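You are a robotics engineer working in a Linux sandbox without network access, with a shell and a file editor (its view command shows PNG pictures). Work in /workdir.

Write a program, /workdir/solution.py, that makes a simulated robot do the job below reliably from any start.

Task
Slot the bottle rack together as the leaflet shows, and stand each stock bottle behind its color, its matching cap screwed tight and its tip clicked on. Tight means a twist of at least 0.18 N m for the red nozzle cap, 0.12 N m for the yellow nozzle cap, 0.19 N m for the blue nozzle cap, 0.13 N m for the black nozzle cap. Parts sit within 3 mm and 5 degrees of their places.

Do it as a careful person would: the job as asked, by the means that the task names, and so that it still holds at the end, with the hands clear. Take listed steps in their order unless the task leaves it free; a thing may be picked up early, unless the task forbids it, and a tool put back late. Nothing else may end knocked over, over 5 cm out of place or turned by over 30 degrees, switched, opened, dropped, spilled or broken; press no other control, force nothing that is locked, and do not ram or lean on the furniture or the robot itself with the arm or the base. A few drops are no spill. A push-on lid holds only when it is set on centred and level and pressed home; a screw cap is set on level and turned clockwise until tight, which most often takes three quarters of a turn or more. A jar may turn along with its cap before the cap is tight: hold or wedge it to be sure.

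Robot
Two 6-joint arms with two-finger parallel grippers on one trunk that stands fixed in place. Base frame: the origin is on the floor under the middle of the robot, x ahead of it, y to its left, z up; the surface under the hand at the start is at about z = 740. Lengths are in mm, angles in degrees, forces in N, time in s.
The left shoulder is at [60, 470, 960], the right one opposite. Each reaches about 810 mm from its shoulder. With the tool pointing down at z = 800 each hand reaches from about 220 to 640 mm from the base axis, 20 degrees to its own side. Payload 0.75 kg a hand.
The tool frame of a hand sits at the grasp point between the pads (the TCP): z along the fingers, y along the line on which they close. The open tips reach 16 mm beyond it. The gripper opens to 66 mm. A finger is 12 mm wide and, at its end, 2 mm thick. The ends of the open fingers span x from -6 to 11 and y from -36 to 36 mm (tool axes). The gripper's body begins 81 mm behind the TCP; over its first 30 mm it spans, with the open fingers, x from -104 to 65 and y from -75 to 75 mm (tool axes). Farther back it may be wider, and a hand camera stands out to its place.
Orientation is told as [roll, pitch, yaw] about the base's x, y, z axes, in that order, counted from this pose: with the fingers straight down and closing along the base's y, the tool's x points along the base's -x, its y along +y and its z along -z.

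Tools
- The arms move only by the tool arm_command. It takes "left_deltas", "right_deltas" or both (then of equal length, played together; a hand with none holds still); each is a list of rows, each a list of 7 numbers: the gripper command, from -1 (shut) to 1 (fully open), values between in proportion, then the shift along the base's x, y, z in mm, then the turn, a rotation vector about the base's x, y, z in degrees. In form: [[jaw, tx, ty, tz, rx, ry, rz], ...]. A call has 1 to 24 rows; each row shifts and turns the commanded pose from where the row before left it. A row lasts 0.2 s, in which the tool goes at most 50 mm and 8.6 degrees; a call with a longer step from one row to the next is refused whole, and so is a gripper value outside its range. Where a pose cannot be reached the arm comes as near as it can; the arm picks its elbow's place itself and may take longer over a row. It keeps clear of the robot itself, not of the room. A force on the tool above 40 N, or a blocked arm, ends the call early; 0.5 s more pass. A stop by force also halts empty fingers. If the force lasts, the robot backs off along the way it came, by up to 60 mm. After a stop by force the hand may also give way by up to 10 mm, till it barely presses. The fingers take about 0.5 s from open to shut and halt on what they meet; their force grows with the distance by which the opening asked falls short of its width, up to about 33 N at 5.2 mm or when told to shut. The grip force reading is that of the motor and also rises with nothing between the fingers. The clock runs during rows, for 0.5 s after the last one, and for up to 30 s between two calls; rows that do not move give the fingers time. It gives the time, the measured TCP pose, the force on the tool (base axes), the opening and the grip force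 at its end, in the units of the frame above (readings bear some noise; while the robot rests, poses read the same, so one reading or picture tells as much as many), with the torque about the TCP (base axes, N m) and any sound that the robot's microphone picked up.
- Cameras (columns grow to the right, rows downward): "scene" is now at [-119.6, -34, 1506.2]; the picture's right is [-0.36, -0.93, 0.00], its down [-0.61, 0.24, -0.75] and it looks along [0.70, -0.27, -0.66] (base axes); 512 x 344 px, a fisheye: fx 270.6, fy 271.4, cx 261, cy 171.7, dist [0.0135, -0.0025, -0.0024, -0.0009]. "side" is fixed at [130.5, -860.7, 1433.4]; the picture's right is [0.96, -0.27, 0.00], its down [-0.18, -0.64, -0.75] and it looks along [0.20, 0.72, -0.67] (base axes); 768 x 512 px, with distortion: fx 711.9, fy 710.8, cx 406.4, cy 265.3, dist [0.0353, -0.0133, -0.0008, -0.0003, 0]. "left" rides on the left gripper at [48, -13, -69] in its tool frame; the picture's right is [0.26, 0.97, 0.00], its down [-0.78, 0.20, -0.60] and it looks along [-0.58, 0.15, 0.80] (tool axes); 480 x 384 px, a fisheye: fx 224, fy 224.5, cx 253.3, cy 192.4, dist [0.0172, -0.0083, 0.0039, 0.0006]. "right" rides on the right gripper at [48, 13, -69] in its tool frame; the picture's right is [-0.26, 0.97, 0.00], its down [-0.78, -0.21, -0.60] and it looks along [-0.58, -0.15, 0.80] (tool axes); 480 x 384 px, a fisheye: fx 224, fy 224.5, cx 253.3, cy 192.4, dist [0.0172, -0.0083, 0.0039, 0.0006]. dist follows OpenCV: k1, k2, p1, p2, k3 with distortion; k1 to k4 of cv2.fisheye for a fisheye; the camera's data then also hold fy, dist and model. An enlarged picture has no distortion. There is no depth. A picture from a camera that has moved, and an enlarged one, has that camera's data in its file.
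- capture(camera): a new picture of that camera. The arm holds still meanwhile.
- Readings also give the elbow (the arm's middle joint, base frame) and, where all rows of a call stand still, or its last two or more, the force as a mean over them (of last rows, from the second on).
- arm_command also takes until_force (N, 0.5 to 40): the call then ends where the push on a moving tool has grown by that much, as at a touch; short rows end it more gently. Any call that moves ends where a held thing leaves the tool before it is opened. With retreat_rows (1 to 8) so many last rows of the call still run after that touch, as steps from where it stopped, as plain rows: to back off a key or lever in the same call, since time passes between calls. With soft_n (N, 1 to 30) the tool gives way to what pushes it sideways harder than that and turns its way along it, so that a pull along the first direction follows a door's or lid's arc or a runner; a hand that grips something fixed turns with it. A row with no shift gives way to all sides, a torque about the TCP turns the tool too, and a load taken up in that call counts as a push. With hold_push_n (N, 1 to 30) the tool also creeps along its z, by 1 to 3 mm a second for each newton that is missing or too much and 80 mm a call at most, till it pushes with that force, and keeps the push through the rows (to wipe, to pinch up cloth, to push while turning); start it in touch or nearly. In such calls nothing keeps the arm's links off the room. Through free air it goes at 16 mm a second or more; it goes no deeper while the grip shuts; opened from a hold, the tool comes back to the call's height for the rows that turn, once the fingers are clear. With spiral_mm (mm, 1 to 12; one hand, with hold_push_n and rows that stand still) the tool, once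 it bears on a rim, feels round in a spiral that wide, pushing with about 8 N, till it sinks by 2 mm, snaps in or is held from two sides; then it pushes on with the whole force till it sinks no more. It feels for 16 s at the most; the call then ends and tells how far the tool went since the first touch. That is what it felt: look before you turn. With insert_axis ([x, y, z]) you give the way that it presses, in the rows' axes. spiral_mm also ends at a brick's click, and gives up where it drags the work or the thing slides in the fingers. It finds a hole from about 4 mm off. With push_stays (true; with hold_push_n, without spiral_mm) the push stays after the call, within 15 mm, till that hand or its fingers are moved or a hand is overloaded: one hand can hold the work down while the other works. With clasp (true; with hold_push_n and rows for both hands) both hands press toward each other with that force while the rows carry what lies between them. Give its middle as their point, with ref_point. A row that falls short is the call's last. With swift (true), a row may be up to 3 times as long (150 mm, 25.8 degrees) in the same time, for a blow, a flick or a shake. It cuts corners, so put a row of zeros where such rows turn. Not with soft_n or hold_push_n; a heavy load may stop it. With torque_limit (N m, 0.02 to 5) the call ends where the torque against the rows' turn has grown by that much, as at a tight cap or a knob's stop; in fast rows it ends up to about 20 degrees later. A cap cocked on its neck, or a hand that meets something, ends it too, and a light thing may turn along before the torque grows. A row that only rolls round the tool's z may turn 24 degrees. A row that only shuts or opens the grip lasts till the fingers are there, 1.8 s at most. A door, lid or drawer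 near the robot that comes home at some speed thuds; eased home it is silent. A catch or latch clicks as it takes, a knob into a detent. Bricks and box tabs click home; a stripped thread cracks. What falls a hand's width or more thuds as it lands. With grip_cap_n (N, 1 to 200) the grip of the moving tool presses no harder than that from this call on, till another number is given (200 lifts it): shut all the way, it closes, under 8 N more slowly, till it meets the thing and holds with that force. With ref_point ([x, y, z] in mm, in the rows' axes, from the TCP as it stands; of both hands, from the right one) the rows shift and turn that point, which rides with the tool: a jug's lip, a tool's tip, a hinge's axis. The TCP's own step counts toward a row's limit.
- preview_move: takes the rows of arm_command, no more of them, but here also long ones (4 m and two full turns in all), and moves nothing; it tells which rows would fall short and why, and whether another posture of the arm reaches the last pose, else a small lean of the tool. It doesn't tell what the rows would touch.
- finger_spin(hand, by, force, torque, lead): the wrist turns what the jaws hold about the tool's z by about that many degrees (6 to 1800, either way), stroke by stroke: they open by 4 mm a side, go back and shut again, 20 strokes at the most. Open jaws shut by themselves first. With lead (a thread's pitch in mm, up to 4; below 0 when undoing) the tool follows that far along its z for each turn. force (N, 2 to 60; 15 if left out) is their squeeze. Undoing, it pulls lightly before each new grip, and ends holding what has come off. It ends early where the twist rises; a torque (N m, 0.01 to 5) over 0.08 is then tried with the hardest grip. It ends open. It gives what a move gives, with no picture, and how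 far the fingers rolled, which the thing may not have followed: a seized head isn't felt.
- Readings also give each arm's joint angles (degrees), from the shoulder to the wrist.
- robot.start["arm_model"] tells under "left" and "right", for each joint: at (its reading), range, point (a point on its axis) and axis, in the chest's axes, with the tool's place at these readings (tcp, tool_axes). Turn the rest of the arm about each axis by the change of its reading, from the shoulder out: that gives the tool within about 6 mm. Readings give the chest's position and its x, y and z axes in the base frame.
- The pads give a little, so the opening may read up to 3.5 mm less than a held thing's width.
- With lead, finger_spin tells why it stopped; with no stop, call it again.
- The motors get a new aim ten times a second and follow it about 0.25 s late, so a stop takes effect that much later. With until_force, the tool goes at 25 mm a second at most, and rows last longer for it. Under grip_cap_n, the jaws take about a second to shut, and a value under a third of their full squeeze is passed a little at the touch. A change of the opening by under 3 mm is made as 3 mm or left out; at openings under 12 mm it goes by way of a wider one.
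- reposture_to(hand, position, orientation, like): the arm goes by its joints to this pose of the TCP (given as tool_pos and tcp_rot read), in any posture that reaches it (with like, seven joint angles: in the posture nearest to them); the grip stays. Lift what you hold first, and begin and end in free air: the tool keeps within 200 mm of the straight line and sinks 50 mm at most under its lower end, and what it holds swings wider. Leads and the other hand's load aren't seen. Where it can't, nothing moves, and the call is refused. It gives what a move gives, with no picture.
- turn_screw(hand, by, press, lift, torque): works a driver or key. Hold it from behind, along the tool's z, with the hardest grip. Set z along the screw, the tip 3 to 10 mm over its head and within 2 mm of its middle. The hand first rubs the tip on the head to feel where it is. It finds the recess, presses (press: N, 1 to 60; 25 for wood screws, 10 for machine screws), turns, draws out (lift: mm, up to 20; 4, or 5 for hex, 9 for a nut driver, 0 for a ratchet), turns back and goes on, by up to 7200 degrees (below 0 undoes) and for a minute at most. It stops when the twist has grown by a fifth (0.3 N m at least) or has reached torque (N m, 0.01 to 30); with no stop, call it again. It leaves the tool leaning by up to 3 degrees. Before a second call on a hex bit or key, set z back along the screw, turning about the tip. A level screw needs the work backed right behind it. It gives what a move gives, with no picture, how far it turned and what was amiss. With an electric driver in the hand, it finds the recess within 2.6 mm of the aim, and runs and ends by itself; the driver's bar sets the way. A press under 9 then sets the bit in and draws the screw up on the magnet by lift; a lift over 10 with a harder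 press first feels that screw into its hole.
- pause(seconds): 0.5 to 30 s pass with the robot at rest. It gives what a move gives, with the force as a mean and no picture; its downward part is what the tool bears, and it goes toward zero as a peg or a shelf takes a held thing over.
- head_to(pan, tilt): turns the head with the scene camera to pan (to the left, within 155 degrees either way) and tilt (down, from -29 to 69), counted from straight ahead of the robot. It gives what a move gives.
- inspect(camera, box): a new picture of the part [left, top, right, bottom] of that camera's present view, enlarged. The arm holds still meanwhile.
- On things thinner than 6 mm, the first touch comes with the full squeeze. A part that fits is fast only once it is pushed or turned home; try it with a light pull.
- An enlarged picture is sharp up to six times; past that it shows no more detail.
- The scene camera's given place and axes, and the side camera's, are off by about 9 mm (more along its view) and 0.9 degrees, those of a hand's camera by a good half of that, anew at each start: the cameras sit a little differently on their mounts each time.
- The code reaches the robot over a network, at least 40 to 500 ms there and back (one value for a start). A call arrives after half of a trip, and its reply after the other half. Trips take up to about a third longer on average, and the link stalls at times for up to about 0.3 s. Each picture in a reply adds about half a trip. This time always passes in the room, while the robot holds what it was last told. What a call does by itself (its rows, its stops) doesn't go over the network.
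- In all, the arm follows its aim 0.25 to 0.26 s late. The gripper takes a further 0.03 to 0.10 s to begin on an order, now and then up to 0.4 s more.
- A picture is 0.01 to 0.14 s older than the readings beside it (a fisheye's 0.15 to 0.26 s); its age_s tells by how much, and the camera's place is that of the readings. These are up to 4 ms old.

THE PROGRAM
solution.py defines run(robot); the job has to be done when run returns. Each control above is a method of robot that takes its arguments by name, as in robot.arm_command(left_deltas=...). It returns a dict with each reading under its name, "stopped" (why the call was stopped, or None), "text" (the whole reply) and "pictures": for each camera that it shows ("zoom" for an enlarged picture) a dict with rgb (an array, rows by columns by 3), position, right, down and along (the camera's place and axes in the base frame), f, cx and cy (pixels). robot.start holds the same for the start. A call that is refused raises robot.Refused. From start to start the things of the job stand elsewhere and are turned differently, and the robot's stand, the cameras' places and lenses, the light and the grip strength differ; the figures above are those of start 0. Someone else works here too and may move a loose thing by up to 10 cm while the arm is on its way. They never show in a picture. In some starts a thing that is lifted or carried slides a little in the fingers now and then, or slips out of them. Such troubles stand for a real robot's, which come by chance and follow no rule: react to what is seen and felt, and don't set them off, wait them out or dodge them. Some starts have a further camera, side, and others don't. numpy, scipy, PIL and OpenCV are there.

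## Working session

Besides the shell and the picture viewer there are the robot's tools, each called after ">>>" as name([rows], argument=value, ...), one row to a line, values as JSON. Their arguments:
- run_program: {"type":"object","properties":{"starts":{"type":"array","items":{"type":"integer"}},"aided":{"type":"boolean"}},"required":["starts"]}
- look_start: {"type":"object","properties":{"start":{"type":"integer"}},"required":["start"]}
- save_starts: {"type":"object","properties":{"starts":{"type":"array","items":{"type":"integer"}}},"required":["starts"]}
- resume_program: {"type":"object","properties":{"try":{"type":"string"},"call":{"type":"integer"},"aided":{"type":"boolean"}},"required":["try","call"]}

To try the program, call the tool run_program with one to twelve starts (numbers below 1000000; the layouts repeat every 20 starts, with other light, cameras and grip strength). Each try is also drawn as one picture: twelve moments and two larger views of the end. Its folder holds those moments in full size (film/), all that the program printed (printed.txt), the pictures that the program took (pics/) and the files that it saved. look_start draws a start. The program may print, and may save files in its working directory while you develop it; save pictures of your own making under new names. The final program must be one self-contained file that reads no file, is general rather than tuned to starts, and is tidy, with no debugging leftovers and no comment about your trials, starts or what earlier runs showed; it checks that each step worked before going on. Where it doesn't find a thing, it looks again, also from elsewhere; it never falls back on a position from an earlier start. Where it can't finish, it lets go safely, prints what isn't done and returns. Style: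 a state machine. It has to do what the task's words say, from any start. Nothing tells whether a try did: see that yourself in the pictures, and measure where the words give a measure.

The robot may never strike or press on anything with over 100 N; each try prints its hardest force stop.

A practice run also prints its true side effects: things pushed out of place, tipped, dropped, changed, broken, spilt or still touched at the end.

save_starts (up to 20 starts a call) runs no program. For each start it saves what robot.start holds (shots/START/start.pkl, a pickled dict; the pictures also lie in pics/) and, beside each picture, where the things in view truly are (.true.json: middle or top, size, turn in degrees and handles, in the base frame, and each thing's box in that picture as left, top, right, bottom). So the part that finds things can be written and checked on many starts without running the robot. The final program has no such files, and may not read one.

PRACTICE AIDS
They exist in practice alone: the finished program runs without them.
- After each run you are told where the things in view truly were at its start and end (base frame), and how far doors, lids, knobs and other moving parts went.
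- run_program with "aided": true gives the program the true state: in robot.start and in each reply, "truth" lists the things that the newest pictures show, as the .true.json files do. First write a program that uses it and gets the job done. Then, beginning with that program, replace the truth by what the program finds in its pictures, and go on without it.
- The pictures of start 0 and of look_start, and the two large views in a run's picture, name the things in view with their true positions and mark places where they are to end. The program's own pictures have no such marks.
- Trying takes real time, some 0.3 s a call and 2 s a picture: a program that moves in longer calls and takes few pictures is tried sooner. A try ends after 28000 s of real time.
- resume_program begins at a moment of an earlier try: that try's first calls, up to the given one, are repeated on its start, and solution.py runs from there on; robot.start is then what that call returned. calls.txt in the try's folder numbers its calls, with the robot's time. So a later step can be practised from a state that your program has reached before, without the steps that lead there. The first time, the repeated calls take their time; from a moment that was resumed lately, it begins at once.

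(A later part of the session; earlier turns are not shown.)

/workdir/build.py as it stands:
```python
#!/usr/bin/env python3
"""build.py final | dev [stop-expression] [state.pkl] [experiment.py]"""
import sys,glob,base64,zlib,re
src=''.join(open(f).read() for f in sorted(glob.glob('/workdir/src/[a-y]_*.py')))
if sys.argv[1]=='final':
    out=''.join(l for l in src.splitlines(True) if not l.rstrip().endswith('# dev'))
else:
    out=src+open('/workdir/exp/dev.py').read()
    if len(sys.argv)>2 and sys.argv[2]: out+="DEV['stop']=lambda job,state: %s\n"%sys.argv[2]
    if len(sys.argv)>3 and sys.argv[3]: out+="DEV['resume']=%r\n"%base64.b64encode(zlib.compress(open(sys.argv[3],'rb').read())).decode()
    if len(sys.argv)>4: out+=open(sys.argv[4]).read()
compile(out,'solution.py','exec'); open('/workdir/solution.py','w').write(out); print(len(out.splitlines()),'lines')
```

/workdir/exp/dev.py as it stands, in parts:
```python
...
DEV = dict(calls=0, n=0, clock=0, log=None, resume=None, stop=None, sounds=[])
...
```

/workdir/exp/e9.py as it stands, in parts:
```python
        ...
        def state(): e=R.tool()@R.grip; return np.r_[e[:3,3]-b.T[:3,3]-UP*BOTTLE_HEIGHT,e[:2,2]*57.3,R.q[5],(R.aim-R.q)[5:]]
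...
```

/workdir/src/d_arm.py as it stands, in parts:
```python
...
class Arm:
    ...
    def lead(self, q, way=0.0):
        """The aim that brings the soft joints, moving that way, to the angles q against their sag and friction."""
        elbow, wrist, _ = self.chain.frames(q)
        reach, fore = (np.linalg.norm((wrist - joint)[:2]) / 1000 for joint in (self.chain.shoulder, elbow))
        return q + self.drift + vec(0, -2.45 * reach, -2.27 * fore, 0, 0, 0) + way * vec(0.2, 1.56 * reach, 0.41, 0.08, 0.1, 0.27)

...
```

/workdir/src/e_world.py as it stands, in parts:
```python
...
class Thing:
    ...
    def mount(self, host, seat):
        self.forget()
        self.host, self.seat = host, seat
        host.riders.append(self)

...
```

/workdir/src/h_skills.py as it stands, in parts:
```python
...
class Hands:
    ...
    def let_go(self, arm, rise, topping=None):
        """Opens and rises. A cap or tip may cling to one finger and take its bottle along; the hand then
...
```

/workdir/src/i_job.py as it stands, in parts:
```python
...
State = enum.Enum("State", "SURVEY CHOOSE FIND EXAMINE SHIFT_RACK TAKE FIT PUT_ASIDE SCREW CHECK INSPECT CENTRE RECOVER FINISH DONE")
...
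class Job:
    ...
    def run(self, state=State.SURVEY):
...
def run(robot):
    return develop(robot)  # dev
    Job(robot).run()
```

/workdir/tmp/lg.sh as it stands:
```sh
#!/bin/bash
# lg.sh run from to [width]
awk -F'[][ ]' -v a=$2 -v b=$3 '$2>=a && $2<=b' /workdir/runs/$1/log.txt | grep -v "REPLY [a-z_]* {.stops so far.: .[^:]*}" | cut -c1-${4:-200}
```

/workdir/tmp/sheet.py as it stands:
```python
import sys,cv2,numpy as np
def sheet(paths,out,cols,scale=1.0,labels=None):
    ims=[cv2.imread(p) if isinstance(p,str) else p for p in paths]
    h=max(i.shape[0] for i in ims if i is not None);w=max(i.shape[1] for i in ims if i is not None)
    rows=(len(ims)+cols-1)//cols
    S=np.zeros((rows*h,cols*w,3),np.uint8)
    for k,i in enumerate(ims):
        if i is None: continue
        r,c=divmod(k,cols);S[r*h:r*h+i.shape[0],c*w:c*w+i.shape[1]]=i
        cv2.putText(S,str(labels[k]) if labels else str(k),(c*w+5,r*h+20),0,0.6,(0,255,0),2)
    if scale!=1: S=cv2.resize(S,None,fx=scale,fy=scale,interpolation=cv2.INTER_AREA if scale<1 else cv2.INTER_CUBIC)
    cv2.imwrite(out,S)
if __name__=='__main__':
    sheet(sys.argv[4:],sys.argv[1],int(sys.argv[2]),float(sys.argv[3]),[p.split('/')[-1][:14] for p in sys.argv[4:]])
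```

>>> resume_program(try="034_start200", call=240, aided=true)

```text
start 200: the program ran to its end; ended at 476 s after 44 calls; force stops 0; side effects: none; picture: runs/038_start200/film.png
truly, at the start (base frame, mm): bottle rack base middle [397.0, -34.0, 771.0], turned -54.0 degrees; labeled front rail middle [409.0, 375.0, 773.0], turned 1.0 degrees; slotted divider middle [336.0, 303.0, 774.0], turned -89.0 degrees; slotted divider middle [337.0, 248.0, 774.0], turned -89.0 degrees; slotted divider middle [338.0, 193.0, 774.0], turned -89.0 degrees; slotted divider middle [486.0, 282.0, 774.0], turned -89.0 degrees; slotted divider middle [488.0, 227.0, 774.0], turned -89.0 degrees; red stock bottle middle [500.0, -289.0, 801.0], turned -85.0 degrees; yellow stock bottle middle [415.0, -297.0, 801.0], turned -85.0 degrees; blue stock bottle middle [509.0, -388.0, 801.0], turned -85.0 degrees; black stock bottle middle [422.0, -387.0, 801.0], turned 175.0 degrees; red nozzle cap middle [322.0, -325.0, 765.0], turned -85.0 degrees; red nozzle tip middle [254.0, -452.0, 757.0], turned -85.0 degrees; yellow nozzle cap middle [333.0, -445.0, 765.0], turned -85.0 degrees; yellow nozzle tip middle [248.0, -392.0, 757.0], turned -85.0 degrees; blue nozzle cap middle [317.0, -265.0, 765.0], turned -85.0 degrees
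truly, at the end (base frame, mm): bottle rack base middle [360.0, 84.0, 771.0], turned -180.0 degrees; labeled front rail middle [360.0, 112.0, 777.0], turned -180.0 degrees; slotted divider middle [303.0, 83.0, 775.0], turned -180.0 degrees; slotted divider middle [360.0, 84.0, 775.0], turned -180.0 degrees; slotted divider middle [417.0, 84.0, 775.0], turned -180.0 degrees; slotted divider middle [246.0, 83.0, 775.0], turned -180.0 degrees; slotted divider middle [474.0, 85.0, 775.0], turned -180.0 degrees; red stock bottle middle [500.0, -289.0, 801.0], turned -85.0 degrees; yellow stock bottle middle [415.0, -297.0, 801.0], turned -85.0 degrees; blue stock bottle middle [509.0, -388.0, 801.0], turned -85.0 degrees; black stock bottle middle [422.0, -387.0, 801.0], turned 175.0 degrees; red nozzle cap middle [322.0, -325.0, 765.0], turned -85.0 degrees; red nozzle tip middle [254.0, -452.0, 757.0], turned -85.0 degrees; yellow nozzle cap middle [333.0, -445.0, 765.0], turned -85.0 degrees; yellow nozzle tip middle [248.0, -392.0, 757.0], turned -85.0 degrees; blue nozzle cap middle [317.0, -265.0, 765.0], turned -85.0 degrees
```

```bash
cd /workdir && tmp/lg.sh 038_start200 0 999 150 | grep -v "REPLY" | grep "look\|spot\|BIAS\|check\|wriggle\|STATE" | head -30; ls runs/038_start200/o*; python3 tmp/sheet.py tmp/s1.png 2 0.7 $(ls runs/038_start200/o* | head -2); ./build.py dev "state.name=='CHOOSE' and job.scene.rail.fast" runs/034_start208/state_0307.pkl
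```

```text
[240 0] STATE EXAMINE slot in the rail 
[243 418] spot rail [(0.6, [411.0, 375.0, 748.0], 1)]
[244 418]   look rail 0.65/487 [-0.3  0.1 -0.4 -0.4 -0.   0. ] [120, 125]
[244 418] STATE TAKE slot in the rail 
[246 424]   look rail 0.94/183 [ 0.2  0.9 -0.   0.5 -0.2 -0.2] [99]
[248 426]   look rail 0.87/196 [ 1.7  0.3 -0.9  0.5 -0.2  0.1] [92]
[256 436] STATE FIT slot in the rail 
[259 442]   look base 0.83/237 [ 0.8  0.1  0.3  0.  -0.3  0. ] | HELD 0.93/57 [ 2.5 -0.4 -4.  -0.1  3.4 -0.7] [132]
[259 442]   BIAS rail [ 0.7 -0.5  2.7] [ 1.7 -0.  -1.2]
[261 445]   look base 0.77/211 [-0.1  0.1  0.   0.1 -0.3 -0.1] | HELD 0.83/60 [ 2.2 -0.2 -1.6 -0.3  2.1 -0.3] [105]
[261 445]   BIAS rail [ 0.9 -0.5  0.1] [ 2.3 -0.4 -1.4]
[265 452]   wriggle 31.0 al2.5 pi5.0 [ 0.4  1.  30.9  0.3  5.1  0.1] [-2.5, 5.4, 1.8]
[266 452]   look base 0.77/179 [ 0.  -0.2  0.3  0.3  0.1 -0. ] | HELD 0.81/59 [ 1.9 -0.3 -2.8 -0.2  2.3 -0.7] [91]
[266 452]   BIAS rail [ 1.6 -0.1  0.9] [ 2.3  0.2 -1.9]
[267 454]   wriggle 25.0 al2.5 pi5.0 [ 3.  -0.4 23.5 -0.   4.8  0. ] [-1.4, 1.3, 1.6]
[276 466]   look base 0.75/188 [ 2.  -0.7  0.3  0.  -0.6 -0.6] | HELD 0.92/60 [ 0.5  0.2 -1.2  0.3  0.8  0.3] [97]
[276 466]   BIAS rail [ 2.1  0.3 -1.4] [ 2.4  0.  -2.6]
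[283 476] STATE CHECK slot in the rail 
[284 476]   look base 0.84/290 [ 0.2 -0.1  0.3  0.  -0.2  0. ] | rail 0.92/172 [ 0.3 -0.6  1.  -0.1  0.  -0.1] [219]
[284 476] check rail [-0.1  0.5  0.7] 0.3
[284 476] check rail [-0.1  0.5  0.7] 0.3
[284 476] STATE CHOOSE  
runs/038_start200/o0244.jpg
runs/038_start200/o0246.jpg
runs/038_start200/o0248.jpg
runs/038_start200/o0259.jpg
runs/038_start200/o0261.jpg
runs/038_start200/o0266.jpg
runs/038_start200/o0276.jpg
runs/038_start200/o0284.jpg
2781 lines
```

View /workdir/tmp/s1.png

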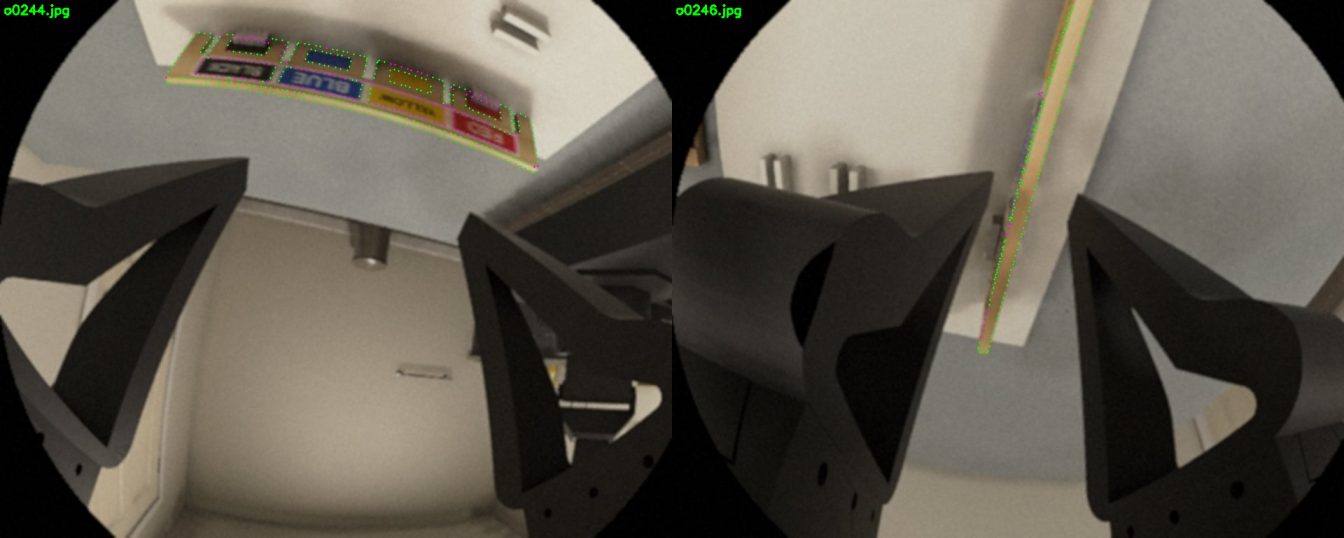

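>>> resume_program(try="034_start208", call=307, aided=true)

```text
start 208: the program ran to its end; ended at 662 s after 47 calls; force stops 0; side effects: none; picture: runs/039_start208/film.png
truly, at the start (base frame, mm): bottle rack base middle [518.0, 30.0, 771.0], turned -115.0 degrees; labeled front rail middle [468.0, 425.0, 773.0], turned 5.0 degrees; slotted divider middle [400.0, 348.0, 774.0], turned -85.0 degrees; slotted divider middle [405.0, 294.0, 774.0], turned -85.0 degrees; slotted divider middle [410.0, 239.0, 774.0], turned -85.0 degrees; slotted divider middle [551.0, 338.0, 774.0], turned -85.0 degrees; slotted divider middle [556.0, 283.0, 774.0], turned -85.0 degrees; red stock bottle middle [609.0, -252.0, 801.0], turned -84.0 degrees; yellow stock bottle middle [525.0, -260.0, 801.0], turned -84.0 degrees; blue stock bottle middle [619.0, -351.0, 801.0], turned -84.0 degrees; black stock bottle middle [524.0, -341.0, 801.0], turned -160.0 degrees; red nozzle cap middle [432.0, -289.0, 765.0], turned -84.0 degrees; red nozzle tip middle [364.0, -416.0, 757.0], turned -84.0 degrees; yellow nozzle cap middle [444.0, -408.0, 765.0], turned -84.0 degrees; yellow nozzle tip middle [358.0, -357.0, 757.0], turned -84.0 degrees; blue nozzle cap middle [440.0, -211.0, 765.0], turned 101.0 degrees
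truly, at the end (base frame, mm): bottle rack base middle [395.0, 47.0, 771.0], turned -142.0 degrees; labeled front rail middle [378.0, 70.0, 777.0], turned -142.0 degrees; slotted divider middle [351.0, 12.0, 775.0], turned -142.0 degrees; slotted divider middle [440.0, 83.0, 775.0], turned -142.0 degrees; slotted divider middle [485.0, 118.0, 776.0], turned -142.0 degrees; slotted divider middle [306.0, -23.0, 775.0], turned -142.0 degrees; slotted divider middle [396.0, 47.0, 775.0], turned -142.0 degrees; red stock bottle middle [609.0, -252.0, 801.0], turned -84.0 degrees; yellow stock bottle middle [525.0, -260.0, 801.0], turned -84.0 degrees; blue stock bottle middle [619.0, -351.0, 801.0], turned -84.0 degrees; black stock bottle middle [524.0, -341.0, 801.0], turned -160.0 degrees; red nozzle cap middle [432.0, -289.0, 765.0], turned -84.0 degrees; red nozzle tip middle [364.0, -416.0, 757.0], turned -84.0 degrees; yellow nozzle cap middle [444.0, -408.0, 765.0], turned -84.0 degrees; yellow nozzle tip middle [358.0, -357.0, 757.0], turned -84.0 degrees; blue nozzle cap middle [440.0, -211.0, 765.0], turned 101.0 degrees
```

```bash
cd /workdir && cat > exp/e1.py <<'EOF'
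def experiment(job, state):
    arm = job.hands.right; arm.aim = arm.lead(arm.q); arm.goal = arm.q
    thing = arm.held; thing.mount(job.step.host, job.step.seat)
    job.hands.let_go(arm, 45, thing)
    DEV['stop'] = lambda job, state: state.name == 'CHOOSE'
    job.run(State.CHECK)
EOF
./build.py dev "" runs/034_start203/state_0636.pkl exp/e1.py
```

```text
2786 lines
```

>>> resume_program(try="034_start203", call=647)

```text
start 203: the program ran to its end; ended at 999 s after 9 calls; force stops 0; side effects: none; picture: runs/040_start203/film.png
truly, at the start (base frame, mm): bottle rack base middle [333.0, 15.0, 771.0], turned -142.0 degrees; labeled front rail middle [381.0, 473.0, 773.0], turned -5.0 degrees; slotted divider middle [300.0, 410.0, 774.0], turned -95.0 degrees; slotted divider middle [295.0, 355.0, 774.0], turned -95.0 degrees; slotted divider middle [290.0, 300.0, 774.0], turned -95.0 degrees; slotted divider middle [447.0, 371.0, 774.0], turned -95.0 degrees; slotted divider middle [442.0, 316.0, 774.0], turned -95.0 degrees; red stock bottle middle [515.0, -280.0, 801.0], turned -95.0 degrees; yellow stock bottle middle [431.0, -272.0, 801.0], turned -95.0 degrees; blue stock bottle middle [506.0, -380.0, 801.0], turned -95.0 degrees; black stock bottle middle [421.0, -372.0, 801.0], turned -95.0 degrees; red nozzle cap middle [334.0, -283.0, 765.0], turned -95.0 degrees; red nozzle tip middle [242.0, -408.0, 754.0], turned -166.0 degrees; yellow nozzle cap middle [323.0, -403.0, 765.0], turned -95.0 degrees; yellow nozzle tip middle [249.0, -335.0, 757.0], turned -95.0 degrees; blue nozzle cap middle [340.0, -223.0, 765.0], turned -95.0 degrees
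truly, at the end (base frame, mm): bottle rack base middle [342.0, 5.0, 771.0], turned -150.0 degrees; labeled front rail middle [328.0, 30.0, 777.0], turned -150.0 degrees; slotted divider middle [244.0, -52.0, 775.0], turned -150.0 degrees; slotted divider middle [343.0, 5.0, 775.0], turned -150.0 degrees; slotted divider middle [392.0, 34.0, 775.0], turned -150.0 degrees; slotted divider middle [293.0, -23.0, 775.0], turned -150.0 degrees; slotted divider middle [441.0, 62.0, 775.0], turned -150.0 degrees; red stock bottle middle [417.0, 50.0, 805.0], turned 167.0 degrees; yellow stock bottle middle [368.0, 22.0, 805.0], turned -61.0 degrees; blue stock bottle middle [316.0, -9.0, 805.0], turned -46.0 degrees; black stock bottle middle [268.0, -37.0, 805.0], turned -54.0 degrees; red nozzle cap middle [417.0, 50.0, 869.0], turned 145.0 degrees; red nozzle tip middle [242.0, -408.0, 754.0], turned -168.0 degrees; yellow nozzle cap middle [368.0, 22.0, 869.0], turned 163.0 degrees; yellow nozzle tip middle [249.0, -335.0, 757.0], turned -95.0 degrees; blue nozzle cap middle [316.0, -9.0, 869.0], turned -75.0 degrees
```

```bash
cd /workdir && tmp/lg.sh 040_start203 0 999 200 | grep -v "REPLY"; ./build.py dev
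```

```text
[639 990]   look base 0.57/190 [ 0.2  0.2  0.5 -0.   0.   0.1] | blue bottle 0.15/58 [ 3.2  1.8  0.9 -1.6  0.4  0.1] | blue cap 0.35/105 [ 2.8  6.4 -1.   2.9  0.5  0.1] [13, 8]
[639 990]   clings blue cap
[643 996]   look base 0.73/228 [-0.3  0.1  0.2 -0.   0.1  0. ] | blue bottle 0.69/51 [-2.9 -0.8  0.4  0.  -0.5  0. ] | blue cap 0.77/111 [-3.7 -1.   1.  -0.5  0.2  0. ] [131, 134]
[644 999] STATE CHECK set the blue cap on 
[645 999]   look base 0.71/267 [ 0.1  0.1  0.5 -0.   0.1 -0. ] | blue bottle 0.66/42 [-0.2  0.2  0.7 -0.  -0.1 -0. ] | blue cap 0.70/86 [-0.6  0.1  0.7  0.3 -0.5 -0. ] [120, 122]
[645 999] check blue cap [0.3 0.2 0.5] 0.3
[645 999] STATE CHOOSE  
[645 999] END
2779 lines
```

>>> run_program(starts=[222,225,229,231,235,236,238,239,220,223,228,237], aided=true)

```text
start 222: the program ran to its end; ended at 1494 s after 1040 calls; force stops 0; side effects: none; picture: runs/041_start222/film.png
truly, at the start (base frame, mm): bottle rack base middle [442.0, 158.0, 771.0], turned -20.0 degrees; labeled front rail middle [498.0, 564.0, 773.0], turned 5.0 degrees; slotted divider middle [429.0, 488.0, 774.0], turned -85.0 degrees; slotted divider middle [434.0, 433.0, 774.0], turned -85.0 degrees; slotted divider middle [439.0, 378.0, 774.0], turned -85.0 degrees; slotted divider middle [581.0, 476.0, 774.0], turned -85.0 degrees; slotted divider middle [586.0, 421.0, 774.0], turned -85.0 degrees; red stock bottle middle [599.0, -124.0, 801.0], turned -84.0 degrees; yellow stock bottle middle [514.0, -133.0, 801.0], turned -84.0 degrees; blue stock bottle middle [610.0, -223.0, 801.0], turned -84.0 degrees; black stock bottle middle [525.0, -232.0, 801.0], turned -84.0 degrees; red nozzle cap middle [422.0, -163.0, 765.0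], turned -84.0 degrees; red nozzle tip middle [353.0, -306.0, 754.0], turned -78.0 degrees; yellow nozzle cap middle [435.0, -283.0, 765.0], turned -84.0 degrees; yellow nozzle tip middle [349.0, -232.0, 757.0], turned -84.0 degrees; blue nozzle cap middle [416.0, -104.0, 765.0], turned -84.0 degrees
truly, at the end (base frame, mm): bottle rack base middle [401.0, 145.0, 771.0], turned 151.0 degrees; labeled front rail middle [415.0, 170.0, 777.0], turned 151.0 degrees; slotted divider middle [351.0, 173.0, 775.0], turned 151.0 degrees; slotted divider middle [450.0, 117.0, 775.0], turned 151.0 degrees; slotted divider middle [501.0, 89.0, 775.0], turned 151.0 degrees; slotted divider middle [301.0, 201.0, 775.0], turned 151.0 degrees; slotted divider middle [401.0, 145.0, 775.0], turned 151.0 degrees; red stock bottle middle [476.0, 103.0, 805.0], turned -162.0 degrees; yellow stock bottle middle [425.0, 132.0, 805.0], turned -111.0 degrees; blue stock bottle middle [375.0, 158.0, 805.0], turned -143.0 degrees; black stock bottle middle [325.0, 186.0, 805.0], turned 105.0 degrees; red nozzle cap middle [476.0, 103.0, 864.0], turned -171.0 degrees; red nozzle tip middle [476.0, 103.0, 875.0], turned -124.0 degrees; yellow nozzle cap middle [425.0, 132.0, 864.0], turned -112.0 degrees; yellow nozzle tip middle [425.0, 132.0, 875.0], turned 81.0 degrees; blue nozzle cap middle [375.0, 158.0, 864.0], turned -132.0 degrees
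The rack is together and filled.

start 225: the program ran to its end; ended at 1792 s after 1099 calls; force stops 0; side effects: none; picture: runs/041_start225/film.png
truly, at the start (base frame, mm): bottle rack base middle [472.0, 173.0, 771.0], turned 50.0 degrees; labeled front rail middle [487.0, 568.0, 773.0], turned 2.0 degrees; slotted divider middle [414.0, 496.0, 774.0], turned -88.0 degrees; slotted divider middle [416.0, 441.0, 774.0], turned -88.0 degrees; slotted divider middle [418.0, 386.0, 774.0], turned -88.0 degrees; slotted divider middle [565.0, 476.0, 774.0], turned -88.0 degrees; slotted divider middle [567.0, 421.0, 774.0], turned -88.0 degrees; red stock bottle middle [619.0, -123.0, 801.0], turned -11.0 degrees; yellow stock bottle middle [520.0, -108.0, 801.0], turned -92.0 degrees; blue stock bottle middle [602.0, -211.0, 801.0], turned -92.0 degrees; black stock bottle middle [517.0, -208.0, 801.0], turned -92.0 degrees; red nozzle cap middle [425.0, -125.0, 765.0], turned -92.0 degrees; red nozzle tip middle [341.0, -242.0, 757.0], turned -92.0 degrees; yellow nozzle cap middle [421.0, -245.0, 765.0], turned -92.0 degrees; yellow nozzle tip middle [323.0, -193.0, 754.0], turned 80.0 degrees; blue nozzle cap middle [427.0, -65.0, 765.0], turned -92.0 degrees
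truly, at the end (base frame, mm): bottle rack base middle [399.0, 150.0, 771.0], turned 150.0 degrees; labeled front rail middle [414.0, 175.0, 777.0], turned 150.0 degrees; slotted divider middle [350.0, 179.0, 775.0], turned 150.0 degrees; slotted divider middle [448.0, 122.0, 775.0], turned 150.0 degrees; slotted divider middle [498.0, 93.0, 775.0], turned 150.0 degrees; slotted divider middle [301.0, 208.0, 775.0], turned 150.0 degrees; slotted divider middle [399.0, 150.0, 775.0], turned 150.0 degrees; red stock bottle middle [473.0, 109.0, 805.0], turned -136.0 degrees; yellow stock bottle middle [424.0, 136.0, 805.0], turned 132.0 degrees; blue stock bottle middle [374.0, 166.0, 805.0], turned 133.0 degrees; black stock bottle middle [323.0, 194.0, 805.0], turned -39.0 degrees; red nozzle cap middle [473.0, 109.0, 864.0], turned -36.0 degrees; red nozzle tip middle [473.0, 109.0, 875.0], turned 92.0 degrees; yellow nozzle cap middle [424.0, 136.0, 864.0], turned -124.0 degrees; yellow nozzle tip middle [424.0, 136.0, 875.0], turned -161.0 degrees; blue nozzle cap middle [374.0, 166.0, 864.0], turned -93.0 degrees
The rack is together and filled.

start 229: the program ran to its end; ended at 1532 s after 1044 calls; force stops 0; side effects: none; picture: runs/041_start229/film.png
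truly, at the start (base frame, mm): bottle rack base middle [381.0, 169.0, 771.0], turned 145.0 degrees; labeled front rail middle [387.0, 586.0, 773.0], turned 6.0 degrees; slotted divider middle [320.0, 508.0, 774.0], turned -84.0 degrees; slotted divider middle [326.0, 454.0, 774.0], turned -84.0 degrees; slotted divider middle [332.0, 399.0, 774.0], turned -84.0 degrees; slotted divider middle [472.0, 499.0, 774.0], turned -84.0 degrees; slotted divider middle [478.0, 445.0, 774.0], turned -84.0 degrees; red stock bottle middle [508.0, -93.0, 801.0], turned -93.0 degrees; yellow stock bottle middle [423.0, -88.0, 801.0], turned -93.0 degrees; blue stock bottle middle [488.0, -205.0, 801.0], turned -57.0 degrees; black stock bottle middle [418.0, -188.0, 801.0], turned -93.0 degrees; red nozzle cap middle [327.0, -104.0, 765.0], turned -93.0 degrees; red nozzle tip middle [242.0, -220.0, 757.0], turned -93.0 degrees; yellow nozzle cap middle [322.0, -224.0, 765.0], turned -93.0 degrees; yellow nozzle tip middle [245.0, -160.0, 757.0], turned -93.0 degrees; blue nozzle cap middle [330.0, -44.0, 765.0], turned -93.0 degrees
truly, at the end (base frame, mm): bottle rack base middle [377.0, 117.0, 771.0], turned 173.0 degrees; labeled front rail middle [381.0, 146.0, 777.0], turned 173.0 degrees; slotted divider middle [321.0, 124.0, 775.0], turned 173.0 degrees; slotted divider middle [377.0, 117.0, 775.0], turned 173.0 degrees; slotted divider middle [491.0, 103.0, 775.0], turned 173.0 degrees; slotted divider middle [264.0, 131.0, 775.0], turned 173.0 degrees; slotted divider middle [434.0, 110.0, 775.0], turned 173.0 degrees; red stock bottle middle [462.0, 105.0, 805.0], turned 90.0 degrees; yellow stock bottle middle [405.0, 115.0, 805.0], turned -32.0 degrees;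 blue stock bottle middle [348.0, 121.0, 805.0], turned 83.0 degrees; black stock bottle middle [293.0, 127.0, 805.0], turned -46.0 degrees; red nozzle cap middle [462.0, 105.0, 864.0], turned 69.0 degrees; red nozzle tip middle [462.0, 105.0, 875.0], turned 127.0 degrees; yellow nozzle cap middle [405.0, 115.0, 864.0], turned 6.0 degrees; yellow nozzle tip middle [405.0, 115.0, 875.0], turned 118.0 degrees; blue nozzle cap middle [348.0, 121.0, 864.0], turned 63.0 degrees
The rack is together and filled.

start 231: the program ran to its end; ended at 1594 s after 981 calls; force stops 0; side effects: none; picture: runs/041_start231/film.png
truly, at the start (base frame, mm): bottle rack base middle [434.0, 42.0, 771.0], turned 132.0 degrees; labeled front rail middle [361.0, 495.0, 773.0], turned 5.0 degrees; slotted divider middle [292.0, 419.0, 774.0], turned -85.0 degrees; slotted divider middle [296.0, 364.0, 774.0], turned -85.0 degrees; slotted divider middle [301.0, 309.0, 774.0], turned -85.0 degrees; slotted divider middle [443.0, 406.0, 774.0], turned -85.0 degrees; slotted divider middle [448.0, 351.0, 774.0], turned -85.0 degrees; red stock bottle middle [509.0, -197.0, 801.0], turned -84.0 degrees; yellow stock bottle middle [424.0, -206.0, 801.0], turned -84.0 degrees; blue stock bottle middle [520.0, -296.0, 801.0], turned -84.0 degrees; black stock bottle middle [435.0, -306.0, 801.0], turned -84.0 degrees; red nozzle cap middle [323.0, -245.0, 765.0], turned -140.0 degrees; red nozzle tip middle [266.0, -365.0, 757.0], turned -84.0 degrees; yellow nozzle cap middle [345.0, -356.0, 765.0], turned -84.0 degrees; yellow nozzle tip middle [259.0, -305.0, 757.0], turned -84.0 degrees; blue nozzle cap middle [325.0, -177.0, 765.0], turned -84.0 degrees
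truly, at the end (base frame, mm): bottle rack base middle [371.0, 117.0, 771.0], turned 172.0 degrees; labeled front rail middle [375.0, 146.0, 777.0], turned 172.0 degrees; slotted divider middle [314.0, 126.0, 775.0], turned 172.0 degrees; slotted divider middle [371.0, 118.0, 775.0], turned 172.0 degrees; slotted divider middle [427.0, 109.0, 775.0], turned 171.0 degrees; slotted divider middle [258.0, 134.0, 775.0], turned 172.0 degrees; slotted divider middle [484.0, 101.0, 775.0], turned 172.0 degrees; red stock bottle middle [455.0, 106.0, 805.0], turned 96.0 degrees; yellow stock bottle middle [398.0, 112.0, 805.0], turned 10.0 degrees; blue stock bottle middle [343.0, 122.0, 805.0], turned -71.0 degrees; black stock bottle middle [286.0, 130.0, 805.0], turned -21.0 degrees; red nozzle cap middle [455.0, 106.0, 864.0], turned 160.0 degrees; red nozzle tip middle [455.0, 106.0, 875.0], turned 134.0 degrees; yellow nozzle cap middle [398.0, 112.0, 864.0], turned -35.0 degrees; yellow nozzle tip middle [398.0, 112.0, 875.0], turned 74.0 degrees; blue nozzle cap middle [343.0, 122.0, 864.0], turned -129.0 degrees
The rack is together and filled.

start 235: the program ran to its end; ended at 1778 s after 1031 calls; force stops 0; side effects: none; picture: runs/041_start235/film.png
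truly, at the start (base frame, mm): bottle rack base middle [339.0, 203.0, 771.0], turned 144.0 degrees; labeled front rail middle [359.0, 586.0, 773.0], turned 5.0 degrees; slotted divider middle [291.0, 509.0, 774.0], turned -85.0 degrees; slotted divider middle [296.0, 454.0, 774.0], turned -85.0 degrees; slotted divider middle [301.0, 400.0, 774.0], turned -85.0 degrees; slotted divider middle [443.0, 498.0, 774.0], turned -85.0 degrees; slotted divider middle [448.0, 443.0, 774.0], turned -85.0 degrees; red stock bottle middle [514.0, -122.0, 801.0], turned -94.0 degrees; yellow stock bottle middle [429.0, -117.0, 801.0], turned -94.0 degrees; blue stock bottle middle [526.0, -227.0, 801.0], turned -81.0 degrees; black stock bottle middle [422.0, -217.0, 801.0], turned -94.0 degrees; red nozzle cap middle [333.0, -131.0, 765.0], turned -94.0 degrees; red nozzle tip middle [245.0, -245.0, 757.0], turned -94.0 degrees; yellow nozzle cap middle [325.0, -250.0, 765.0], turned -94.0 degrees; yellow nozzle tip middle [249.0, -185.0, 757.0], turned -94.0 degrees; blue nozzle cap middle [337.0, -71.0, 765.0], turned -94.0 degrees
truly, at the end (base frame, mm): bottle rack base middle [373.0, 116.0, 771.0], turned 173.0 degrees; labeled front rail middle [376.0, 145.0, 777.0], turned 173.0 degrees; slotted divider middle [316.0, 124.0, 775.0], turned 173.0 degrees; slotted divider middle [373.0, 116.0, 775.0], turned 173.0 degrees; slotted divider middle [429.0, 109.0, 775.0], turned 173.0 degrees; slotted divider middle [260.0, 131.0, 775.0], turned 173.0 degrees; slotted divider middle [486.0, 102.0, 775.0], turned 173.0 degrees; red stock bottle middle [456.0, 107.0, 805.0], turned 90.0 degrees; yellow stock bottle middle [401.0, 113.0, 805.0], turned -128.0 degrees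; blue stock bottle middle [343.0, 121.0, 805.0], turned -104.0 degrees; black stock bottle middle [288.0, 128.0, 805.0], turned -42.0 degrees; red nozzle cap middle [456.0, 107.0, 864.0], turned 71.0 degrees; red nozzle tip middle [456.0, 107.0, 875.0], turned 122.0 degrees; yellow nozzle cap middle [401.0, 113.0, 864.0], turned -154.0 degrees; yellow nozzle tip middle [401.0, 113.0, 875.0], turned 123.0 degrees; blue nozzle cap middle [343.0, 121.0, 864.0], turned 55.0 degrees
Trouble: the yellow cap is not where it was
Trouble: the left hand is held up by something
The rack is together and filled.

start 236: the program ran to its end; ended at 2216 s after 1172 calls; force stops 0; side effects: rack tip black on the floor; picture: runs/041_start236/film.png
truly, at the start (base frame, mm): bottle rack base middle [425.0, 158.0, 771.0], turned -141.0 degrees; labeled front rail middle [421.0, 511.0, 773.0], turned 0.0 degrees; slotted divider middle [345.0, 441.0, 774.0], turned -90.0 degrees; slotted divider middle [345.0, 386.0, 774.0], turned -90.0 degrees; slotted divider middle [345.0, 331.0, 774.0], turned -90.0 degrees; slotted divider middle [495.0, 415.0, 774.0], turned -90.0 degrees; slotted divider middle [495.0, 360.0, 774.0], turned -90.0 degrees; red stock bottle middle [564.0, -109.0, 801.0], turned -85.0 degrees; yellow stock bottle middle [479.0, -116.0, 801.0], turned -85.0 degrees; blue stock bottle middle [587.0, -193.0, 801.0], turned -146.0 degrees; black stock bottle middle [487.0, -215.0, 801.0], turned -85.0 degrees; red nozzle cap middle [386.0, -143.0, 765.0], turned -85.0 degrees; red nozzle tip middle [331.0, -244.0, 754.0], turned 40.0 degrees; yellow nozzle cap middle [400.0, -253.0, 765.0], turned -169.0 degrees; yellow nozzle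 tip middle [311.0, -209.0, 757.0], turned -85.0 degrees; blue nozzle cap middle [373.0, -71.0, 765.0], turned -61.0 degrees
truly, at the end (base frame, mm): bottle rack base middle [371.0, 120.0, 771.0], turned 174.0 degrees; labeled front rail middle [375.0, 149.0, 777.0], turned 174.0 degrees; slotted divider middle [315.0, 126.0, 775.0], turned 174.0 degrees; slotted divider middle [371.0, 121.0, 775.0], turned 174.0 degrees; slotted divider middle [428.0, 115.0, 775.0], turned 174.0 degrees; slotted divider middle [258.0, 132.0, 775.0], turned 174.0 degrees; slotted divider middle [485.0, 109.0, 775.0], turned 174.0 degrees; red stock bottle middle [458.0, 113.0, 805.0], turned 130.0 degrees; yellow stock bottle middle [400.0, 115.0, 805.0], turned -129.0 degrees; blue stock bottle middle [342.0, 123.0, 805.0], turned 66.0 degrees; black stock bottle middle [286.0, 129.0, 805.0], turned 114.0 degrees; red nozzle cap middle [458.0, 113.0, 864.0], turned -67.0 degrees; red nozzle tip middle [458.0, 113.0, 875.0], turned -107.0 degrees; yellow nozzle cap middle [400.0, 115.0, 864.0], turned 133.0 degrees; yellow nozzle tip middle [400.0, 115.0, 875.0], turned 67.0 degrees; blue nozzle cap middle [342.0, 123.0, 864.0], turned 94.0 degrees
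Trouble: the divider's notch does not catch the wall
Trouble: the fingers did not close on the black tip
Trouble: the black tip is not where it was
Trouble: the black tip is not where it was
Trouble: the black tip is not where it was
Trouble: the black tip is not where it was
Trouble: the black tip can't be taken as it lies
Trouble: the black tip can't be taken as it lies
Trouble: the black tip can't be taken as it lies
Trouble: the black tip can't be taken as it lies
Trouble: the black tip can't be taken as it lies
Trouble: the black tip can't be taken as it lies
Trouble: the black tip is not where it was
Trouble: the black tip is not where it was
Trouble: the black tip is not where it was
Trouble: the black tip is not where it was
Trouble: the black tip is not where it was
The black tip is nowhere to be found.
Not done: click the black tip on

start 238: the program ran to its end; ended at 1617 s after 1154 calls; force stops 1, the hardest at 43 N; side effects: none; picture: runs/041_start238/film.png
truly, at the start (base frame, mm): bottle rack base middle [470.0, 65.0, 771.0], turned 82.0 degrees; labeled front rail middle [451.0, 461.0, 773.0], turned 2.0 degrees; slotted divider middle [378.0, 389.0, 774.0], turned -88.0 degrees; slotted divider middle [380.0, 334.0, 774.0], turned -88.0 degrees; slotted divider middle [382.0, 279.0, 774.0], turned -88.0 degrees; slotted divider middle [529.0, 369.0, 774.0], turned -88.0 degrees; slotted divider middle [531.0, 314.0, 774.0], turned -88.0 degrees; red stock bottle middle [559.0, -209.0, 801.0], turned -84.0 degrees; yellow stock bottle middle [474.0, -218.0, 801.0], turned -84.0 degrees; blue stock bottle middle [569.0, -309.0, 801.0], turned -84.0 degrees; black stock bottle middle [484.0, -317.0, 801.0],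 turned -84.0 degrees; red nozzle cap middle [382.0, -247.0, 765.0], turned -84.0 degrees; red nozzle tip middle [324.0, -384.0, 754.0], turned -135.0 degrees; yellow nozzle cap middle [394.0, -366.0, 765.0], turned -84.0 degrees; yellow nozzle tip middle [308.0, -315.0, 757.0], turned -84.0 degrees; blue nozzle cap middle [386.0, -192.0, 765.0], turned -54.0 degrees
truly, at the end (base frame, mm): bottle rack base middle [368.0, 118.0, 771.0], turned 171.0 degrees; labeled front rail middle [372.0, 146.0, 777.0], turned 171.0 degrees; slotted divider middle [311.0, 127.0, 775.0], turned 171.0 degrees; slotted divider middle [424.0, 109.0, 775.0], turned 171.0 degrees; slotted divider middle [481.0, 100.0, 775.0], turned 171.0 degrees; slotted divider middle [255.0, 135.0, 775.0], turned 171.0 degrees; slotted divider middle [367.0, 118.0, 775.0], turned 171.0 degrees; red stock bottle middle [452.0, 106.0, 805.0], turned 86.0 degrees; yellow stock bottle middle [395.0, 114.0, 805.0], turned -82.0 degrees; blue stock bottle middle [339.0, 123.0, 805.0], turned -103.0 degrees; black stock bottle middle [283.0, 131.0, 805.0], turned -10.0 degrees; red nozzle cap middle [452.0, 106.0, 864.0], turned -72.0 degrees; red nozzle tip middle [452.0, 106.0, 875.0], turned -113.0 degrees; yellow nozzle cap middle [395.0, 114.0, 864.0], turned -36.0 degrees; yellow nozzle tip middle [395.0, 114.0, 875.0], turned 69.0 degrees; blue nozzle cap middle [339.0, 123.0, 864.0], turned -35.0 degrees
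Trouble: the right arm was stopped: stopped in row 1 (right hand): the force on the tool passed its limit at 43 N (the readings are from after the stop); the commanded pose is now the measured one
The rack is together and filled.

start 239: the program ran to its end; ended at 1686 s after 1160 calls; force stops 0; side effects: none; picture: runs/041_start239/film.png
truly, at the start (base frame, mm): bottle rack base middle [478.0, 159.0, 771.0], turned -73.0 degrees; labeled front rail middle [428.0, 566.0, 773.0], turned 5.0 degrees; slotted divider middle [360.0, 489.0, 774.0], turned -85.0 degrees; slotted divider middle [365.0, 434.0, 774.0], turned -85.0 degrees; slotted divider middle [370.0, 379.0, 774.0], turned -85.0 degrees; slotted divider middle [511.0, 478.0, 774.0], turned -85.0 degrees; slotted divider middle [517.0, 423.0, 774.0], turned -85.0 degrees; red stock bottle middle [543.0, -166.0, 801.0], turned -91.0 degrees; yellow stock bottle middle [458.0, -164.0, 801.0], turned -91.0 degrees; blue stock bottle middle [541.0, -266.0, 801.0], turned -91.0 degrees; black stock bottle middle [456.0, -264.0, 801.0], turned -91.0 degrees; red nozzle cap middle [368.0, -165.0, 765.0], turned 59.0 degrees; red nozzle tip middle [281.0, -301.0, 757.0], turned -91.0 degrees; yellow nozzle cap middle [361.0, -302.0, 765.0], turned -91.0 degrees; yellow nozzle tip middle [291.0, -235.0, 754.0], turned 87.0 degrees; blue nozzle cap middle [374.0, -106.0, 765.0], turned 33.0 degrees
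truly, at the end (base frame, mm): bottle rack base middle [365.0, 126.0, 771.0], turned 173.0 degrees; labeled front rail middle [368.0, 155.0, 777.0], turned 173.0 degrees; slotted divider middle [308.0, 133.0, 775.0], turned 173.0 degrees; slotted divider middle [365.0, 127.0, 775.0], turned 173.0 degrees; slotted divider middle [478.0, 114.0, 775.0], turned 174.0 degrees; slotted divider middle [252.0, 140.0, 775.0], turned 174.0 degrees; slotted divider middle [422.0, 120.0, 775.0], turned 173.0 degrees; red stock bottle middle [449.0, 117.0, 805.0], turned 156.0 degrees; yellow stock bottle middle [394.0, 123.0, 805.0], turned 114.0 degrees; blue stock bottle middle [337.0, 130.0, 805.0], turned 59.0 degrees; black stock bottle middle [280.0, 136.0, 805.0], turned -12.0 degrees; red nozzle cap middle [449.0, 117.0, 864.0], turned 83.0 degrees; red nozzle tip middle [449.0, 117.0, 875.0], turned 125.0 degrees; yellow nozzle cap middle [394.0, 123.0, 864.0], turned 32.0 degrees; yellow nozzle tip middle [394.0, 123.0, 875.0], turned -27.0 degrees; blue nozzle cap middle [337.0, 130.0, 864.0], turned -147.0 degrees
Trouble: the fingers did not close on the yellow tip
Trouble: the yellow tip is not where it was
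The rack is together and filled.

start 220: the program ran to its end; ended at 1001 s after 557 calls; force stops 0; side effects: none; picture: runs/041_start220/film.png
truly, at the start (base frame, mm): bottle rack base middle [397.0, -34.0, 771.0], turned -54.0 degrees; labeled front rail middle [409.0, 375.0, 773.0], turned 1.0 degrees; slotted divider middle [336.0, 303.0, 774.0], turned -89.0 degrees; slotted divider middle [337.0, 248.0, 774.0], turned -89.0 degrees; slotted divider middle [338.0, 193.0, 774.0], turned -89.0 degrees; slotted divider middle [486.0, 282.0, 774.0], turned -89.0 degrees; slotted divider middle [488.0, 227.0, 774.0], turned -89.0 degrees; red stock bottle middle [500.0, -289.0, 801.0], turned -85.0 degrees; yellow stock bottle middle [415.0, -297.0, 801.0], turned -85.0 degrees; blue stock bottle middle [509.0, -388.0, 801.0], turned -85.0 degrees; black stock bottle middle [422.0, -387.0, 801.0], turned 175.0 degrees; red nozzle cap middle [322.0, -325.0, 765.0], turned -85.0 degrees; red nozzle tip middle [254.0, -452.0, 757.0], turned -85.0 degrees; yellow nozzle cap middle [333.0, -445.0, 765.0], turned -85.0 degrees; yellow nozzle tip middle [248.0, -392.0, 757.0], turned -85.0 degrees; blue nozzle cap middle [317.0, -265.0, 765.0], turned -85.0 degrees
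truly, at the end (base frame, mm): bottle rack base middle [350.0, 106.0, 771.0], turned -176.0 degrees; labeled front rail middle [348.0, 134.0, 777.0], turned -176.0 degrees; slotted divider middle [293.0, 102.0, 775.0], turned -176.0 degrees; slotted divider middle [350.0, 106.0, 775.0], turned -176.0 degrees; slotted divider middle [407.0, 109.0, 775.0], turned -177.0 degrees; slotted divider middle [236.0, 99.0, 775.0], turned -176.0 degrees; slotted divider middle [464.0, 113.0, 775.0], turned -176.0 degrees; red stock bottle middle [454.0, -22.0, 763.0], turned 160.0 degrees; yellow stock bottle middle [380.0, 106.0, 805.0], turned 109.0 degrees; blue stock bottle middle [321.0, 106.0, 805.0], turned -49.0 degrees; black stock bottle middle [266.0, 103.0, 805.0], turned -104.0 degrees; red nozzle cap middle [373.0, -123.0, 757.0], turned -25.0 degrees; red nozzle tip middle [254.0, -452.0, 757.0], turned -85.0 degrees; yellow nozzle cap middle [333.0, -445.0, 765.0], turned -85.0 degrees; yellow nozzle tip middle [248.0, -392.0, 757.0], turned -85.0 degrees; blue nozzle cap middle [317.0, -265.0, 765.0], turned -85.0 degrees
Trouble: the red bottle is not where it was
Trouble: the red cap is not where it was
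Trouble: the base is not where it was
Trouble: the red bottle is not where it was
Trouble: the red bottle is not where it was
Trouble: the red cap is not where it was
Trouble: the red cap is not where it was
Trouble: the red bottle is not where it was
Not done: set the red cap on; set the yellow cap on; set the blue cap on; set the black cap on; screw the red cap tight; screw the yellow cap tight; screw the blue cap tight; screw the black cap tight; click the red tip on; click the yellow tip on; click the blue tip on; click the black tip on

start 223: the program ran to its end; ended at 1524 s after 1125 calls; force stops 0; side effects: none; picture: runs/041_start223/film.png
truly, at the start (base frame, mm): bottle rack base middle [333.0, 15.0, 771.0], turned -142.0 degrees; labeled front rail middle [381.0, 473.0, 773.0], turned -5.0 degrees; slotted divider middle [300.0, 410.0, 774.0], turned -95.0 degrees; slotted divider middle [295.0, 355.0, 774.0], turned -95.0 degrees; slotted divider middle [290.0, 300.0, 774.0], turned -95.0 degrees; slotted divider middle [447.0, 371.0, 774.0], turned -95.0 degrees; slotted divider middle [442.0, 316.0, 774.0], turned -95.0 degrees; red stock bottle middle [515.0, -280.0, 801.0], turned -95.0 degrees; yellow stock bottle middle [431.0, -272.0, 801.0], turned -95.0 degrees; blue stock bottle middle [506.0, -380.0, 801.0], turned -95.0 degrees; black stock bottle middle [421.0, -372.0, 801.0], turned -95.0 degrees; red nozzle cap middle [334.0, -283.0, 765.0], turned -95.0 degrees; red nozzle tip middle [242.0, -408.0, 754.0], turned -166.0 degrees; yellow nozzle cap middle [323.0, -403.0, 765.0], turned -95.0 degrees; yellow nozzle tip middle [249.0, -335.0, 757.0], turned -95.0 degrees; blue nozzle cap middle [340.0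, -223.0, 765.0], turned -95.0 degrees
truly, at the end (base frame, mm): bottle rack base middle [343.0, -3.0, 771.0], turned -151.0 degrees; labeled front rail middle [329.0, 22.0, 777.0], turned -151.0 degrees; slotted divider middle [243.0, -58.0, 775.0], turned -151.0 degrees; slotted divider middle [343.0, -3.0, 775.0], turned -151.0 degrees; slotted divider middle [393.0, 25.0, 775.0], turned -151.0 degrees; slotted divider middle [293.0, -30.0, 775.0], turned -151.0 degrees; slotted divider middle [442.0, 52.0, 775.0], turned -151.0 degrees; red stock bottle middle [418.0, 39.0, 805.0], turned 30.0 degrees; yellow stock bottle middle [367.0, 10.0, 805.0], turned 173.0 degrees; blue stock bottle middle [318.0, -16.0, 805.0], turned 179.0 degrees; black stock bottle middle [267.0, -44.0, 805.0], turned -177.0 degrees; red nozzle cap middle [418.0, 39.0, 864.0], turned 143.0 degrees; red nozzle tip middle [418.0, 39.0, 875.0], turned -90.0 degrees; yellow nozzle cap middle [367.0, 10.0, 864.0], turned -56.0 degrees; yellow nozzle tip middle [367.0, 10.0, 875.0], turned 146.0 degrees; blue nozzle cap middle [318.0, -16.0, 864.0], turned 64.0 degrees
Trouble: the fingers did not close on the red tip
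The rack is together and filled.

start 228: the program ran to its end; ended at 1439 s after 1023 calls; force stops 0; side effects: none; picture: runs/041_start228/film.png
truly, at the start (base frame, mm): bottle rack base middle [518.0, 30.0, 771.0], turned -115.0 degrees; labeled front rail middle [468.0, 425.0, 773.0], turned 5.0 degrees; slotted divider middle [400.0, 348.0, 774.0], turned -85.0 degrees; slotted divider middle [405.0, 294.0, 774.0], turned -85.0 degrees; slotted divider middle [410.0, 239.0, 774.0], turned -85.0 degrees; slotted divider middle [551.0, 338.0, 774.0], turned -85.0 degrees; slotted divider middle [557.0, 283.0, 774.0], turned -85.0 degrees; red stock bottle middle [609.0, -252.0, 801.0], turned -84.0 degrees; yellow stock bottle middle [525.0, -260.0, 801.0], turned -84.0 degrees; blue stock bottle middle [619.0, -351.0, 801.0], turned -84.0 degrees; black stock bottle middle [524.0, -342.0, 801.0], turned -160.0 degrees; red nozzle cap middle [432.0, -289.0, 765.0], turned -84.0 degrees; red nozzle tip middle [364.0, -416.0, 757.0], turned -84.0 degrees; yellow nozzle cap middle [444.0, -409.0, 765.0], turned -84.0 degrees; yellow nozzle tip middle [358.0, -357.0, 757.0], turned -84.0 degrees; blue nozzle cap middle [440.0, -211.0, 765.0], turned 101.0 degrees
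truly, at the end (base frame, mm): bottle rack base middle [397.0, 54.0, 771.0], turned -145.0 degrees; labeled front rail middle [381.0, 78.0, 777.0], turned -145.0 degrees; slotted divider middle [350.0, 21.0, 775.0], turned -145.0 degrees; slotted divider middle [444.0, 87.0, 775.0], turned -145.0 degrees; slotted divider middle [490.0, 120.0, 775.0], turned -145.0 degrees; slotted divider middle [304.0, -11.0, 775.0], turned -145.0 degrees; slotted divider middle [397.0, 54.0, 775.0], turned -145.0 degrees; red stock bottle middle [467.0, 103.0, 805.0], turned 89.0 degrees; yellow stock bottle middle [419.0, 71.0, 805.0], turned 94.0 degrees; blue stock bottle middle [374.0, 37.0, 805.0], turned -167.0 degrees; black stock bottle middle [327.0, 4.0, 805.0], turned 113.0 degrees; red nozzle cap middle [467.0, 103.0, 864.0], turned 97.0 degrees; red nozzle tip middle [467.0, 103.0, 875.0], turned 101.0 degrees; yellow nozzle cap middle [419.0, 71.0, 864.0], turned 97.0 degrees; yellow nozzle tip middle [419.0, 71.0, 875.0], turned 99.0 degrees; blue nozzle cap middle [374.0, 37.0, 864.0], turned -52.0 degrees
The rack is together and filled.

start 237: the program ran to its end; ended at 1441 s after 1034 calls; force stops 0; side effects: none; picture: runs/041_start237/film.png
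truly, at the start (base frame, mm): bottle rack base middle [450.0, 40.0, 771.0], turned 83.0 degrees; labeled front rail middle [491.0, 428.0, 773.0], turned 1.0 degrees; slotted divider middle [418.0, 356.0, 774.0], turned -89.0 degrees; slotted divider middle [419.0, 301.0, 774.0], turned -89.0 degrees; slotted divider middle [420.0, 246.0, 774.0], turned -89.0 degrees; slotted divider middle [568.0, 335.0, 774.0], turned -89.0 degrees; slotted divider middle [570.0, 280.0, 774.0], turned -89.0 degrees; red stock bottle middle [613.0, -257.0, 801.0], turned -91.0 degrees; yellow stock bottle middle [528.0, -255.0, 801.0], turned -91.0 degrees; blue stock bottle middle [611.0, -357.0, 801.0], turned -91.0 degrees; black stock bottle middle [526.0, -355.0, 801.0], turned -91.0 degrees; red nozzle cap middle [431.0, -261.0, 765.0], turned 174.0 degrees; red nozzle tip middle [350.0, -391.0, 757.0], turned -91.0 degrees; yellow nozzle cap middle [430.0, -393.0, 765.0], turned -91.0 degrees; yellow nozzle tip middle [351.0, -331.0, 757.0], turned -91.0 degrees; blue nozzle cap middle [434.0, -213.0, 765.0], turned -91.0 degrees
truly, at the end (base frame, mm): bottle rack base middle [406.0, 46.0, 771.0], turned -142.0 degrees; labeled front rail middle [389.0, 70.0, 777.0], turned -142.0 degrees; slotted divider middle [361.0, 12.0, 775.0], turned -142.0 degrees; slotted divider middle [451.0, 82.0, 775.0], turned -142.0 degrees; slotted divider middle [496.0, 117.0, 775.0], turned -142.0 degrees; slotted divider middle [316.0, -23.0, 775.0], turned -142.0 degrees; slotted divider middle [406.0, 47.0, 775.0], turned -142.0 degrees; red stock bottle middle [474.0, 99.0, 805.0], turned 16.0 degrees; yellow stock bottle middle [429.0, 63.0, 805.0], turned 2.0 degrees; blue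 stock bottle middle [385.0, 30.0, 805.0], turned -169.0 degrees; black stock bottle middle [339.0, -5.0, 805.0], turned -177.0 degrees; red nozzle cap middle [474.0, 99.0, 864.0], turned -3.0 degrees; red nozzle tip middle [474.0, 99.0, 875.0], turned 172.0 degrees; yellow nozzle cap middle [429.0, 63.0, 864.0], turned 167.0 degrees; yellow nozzle tip middle [429.0, 63.0, 875.0], turned 156.0 degrees; blue nozzle cap middle [385.0, 30.0, 864.0], turned 20.0 degrees
The rack is together and filled.
```

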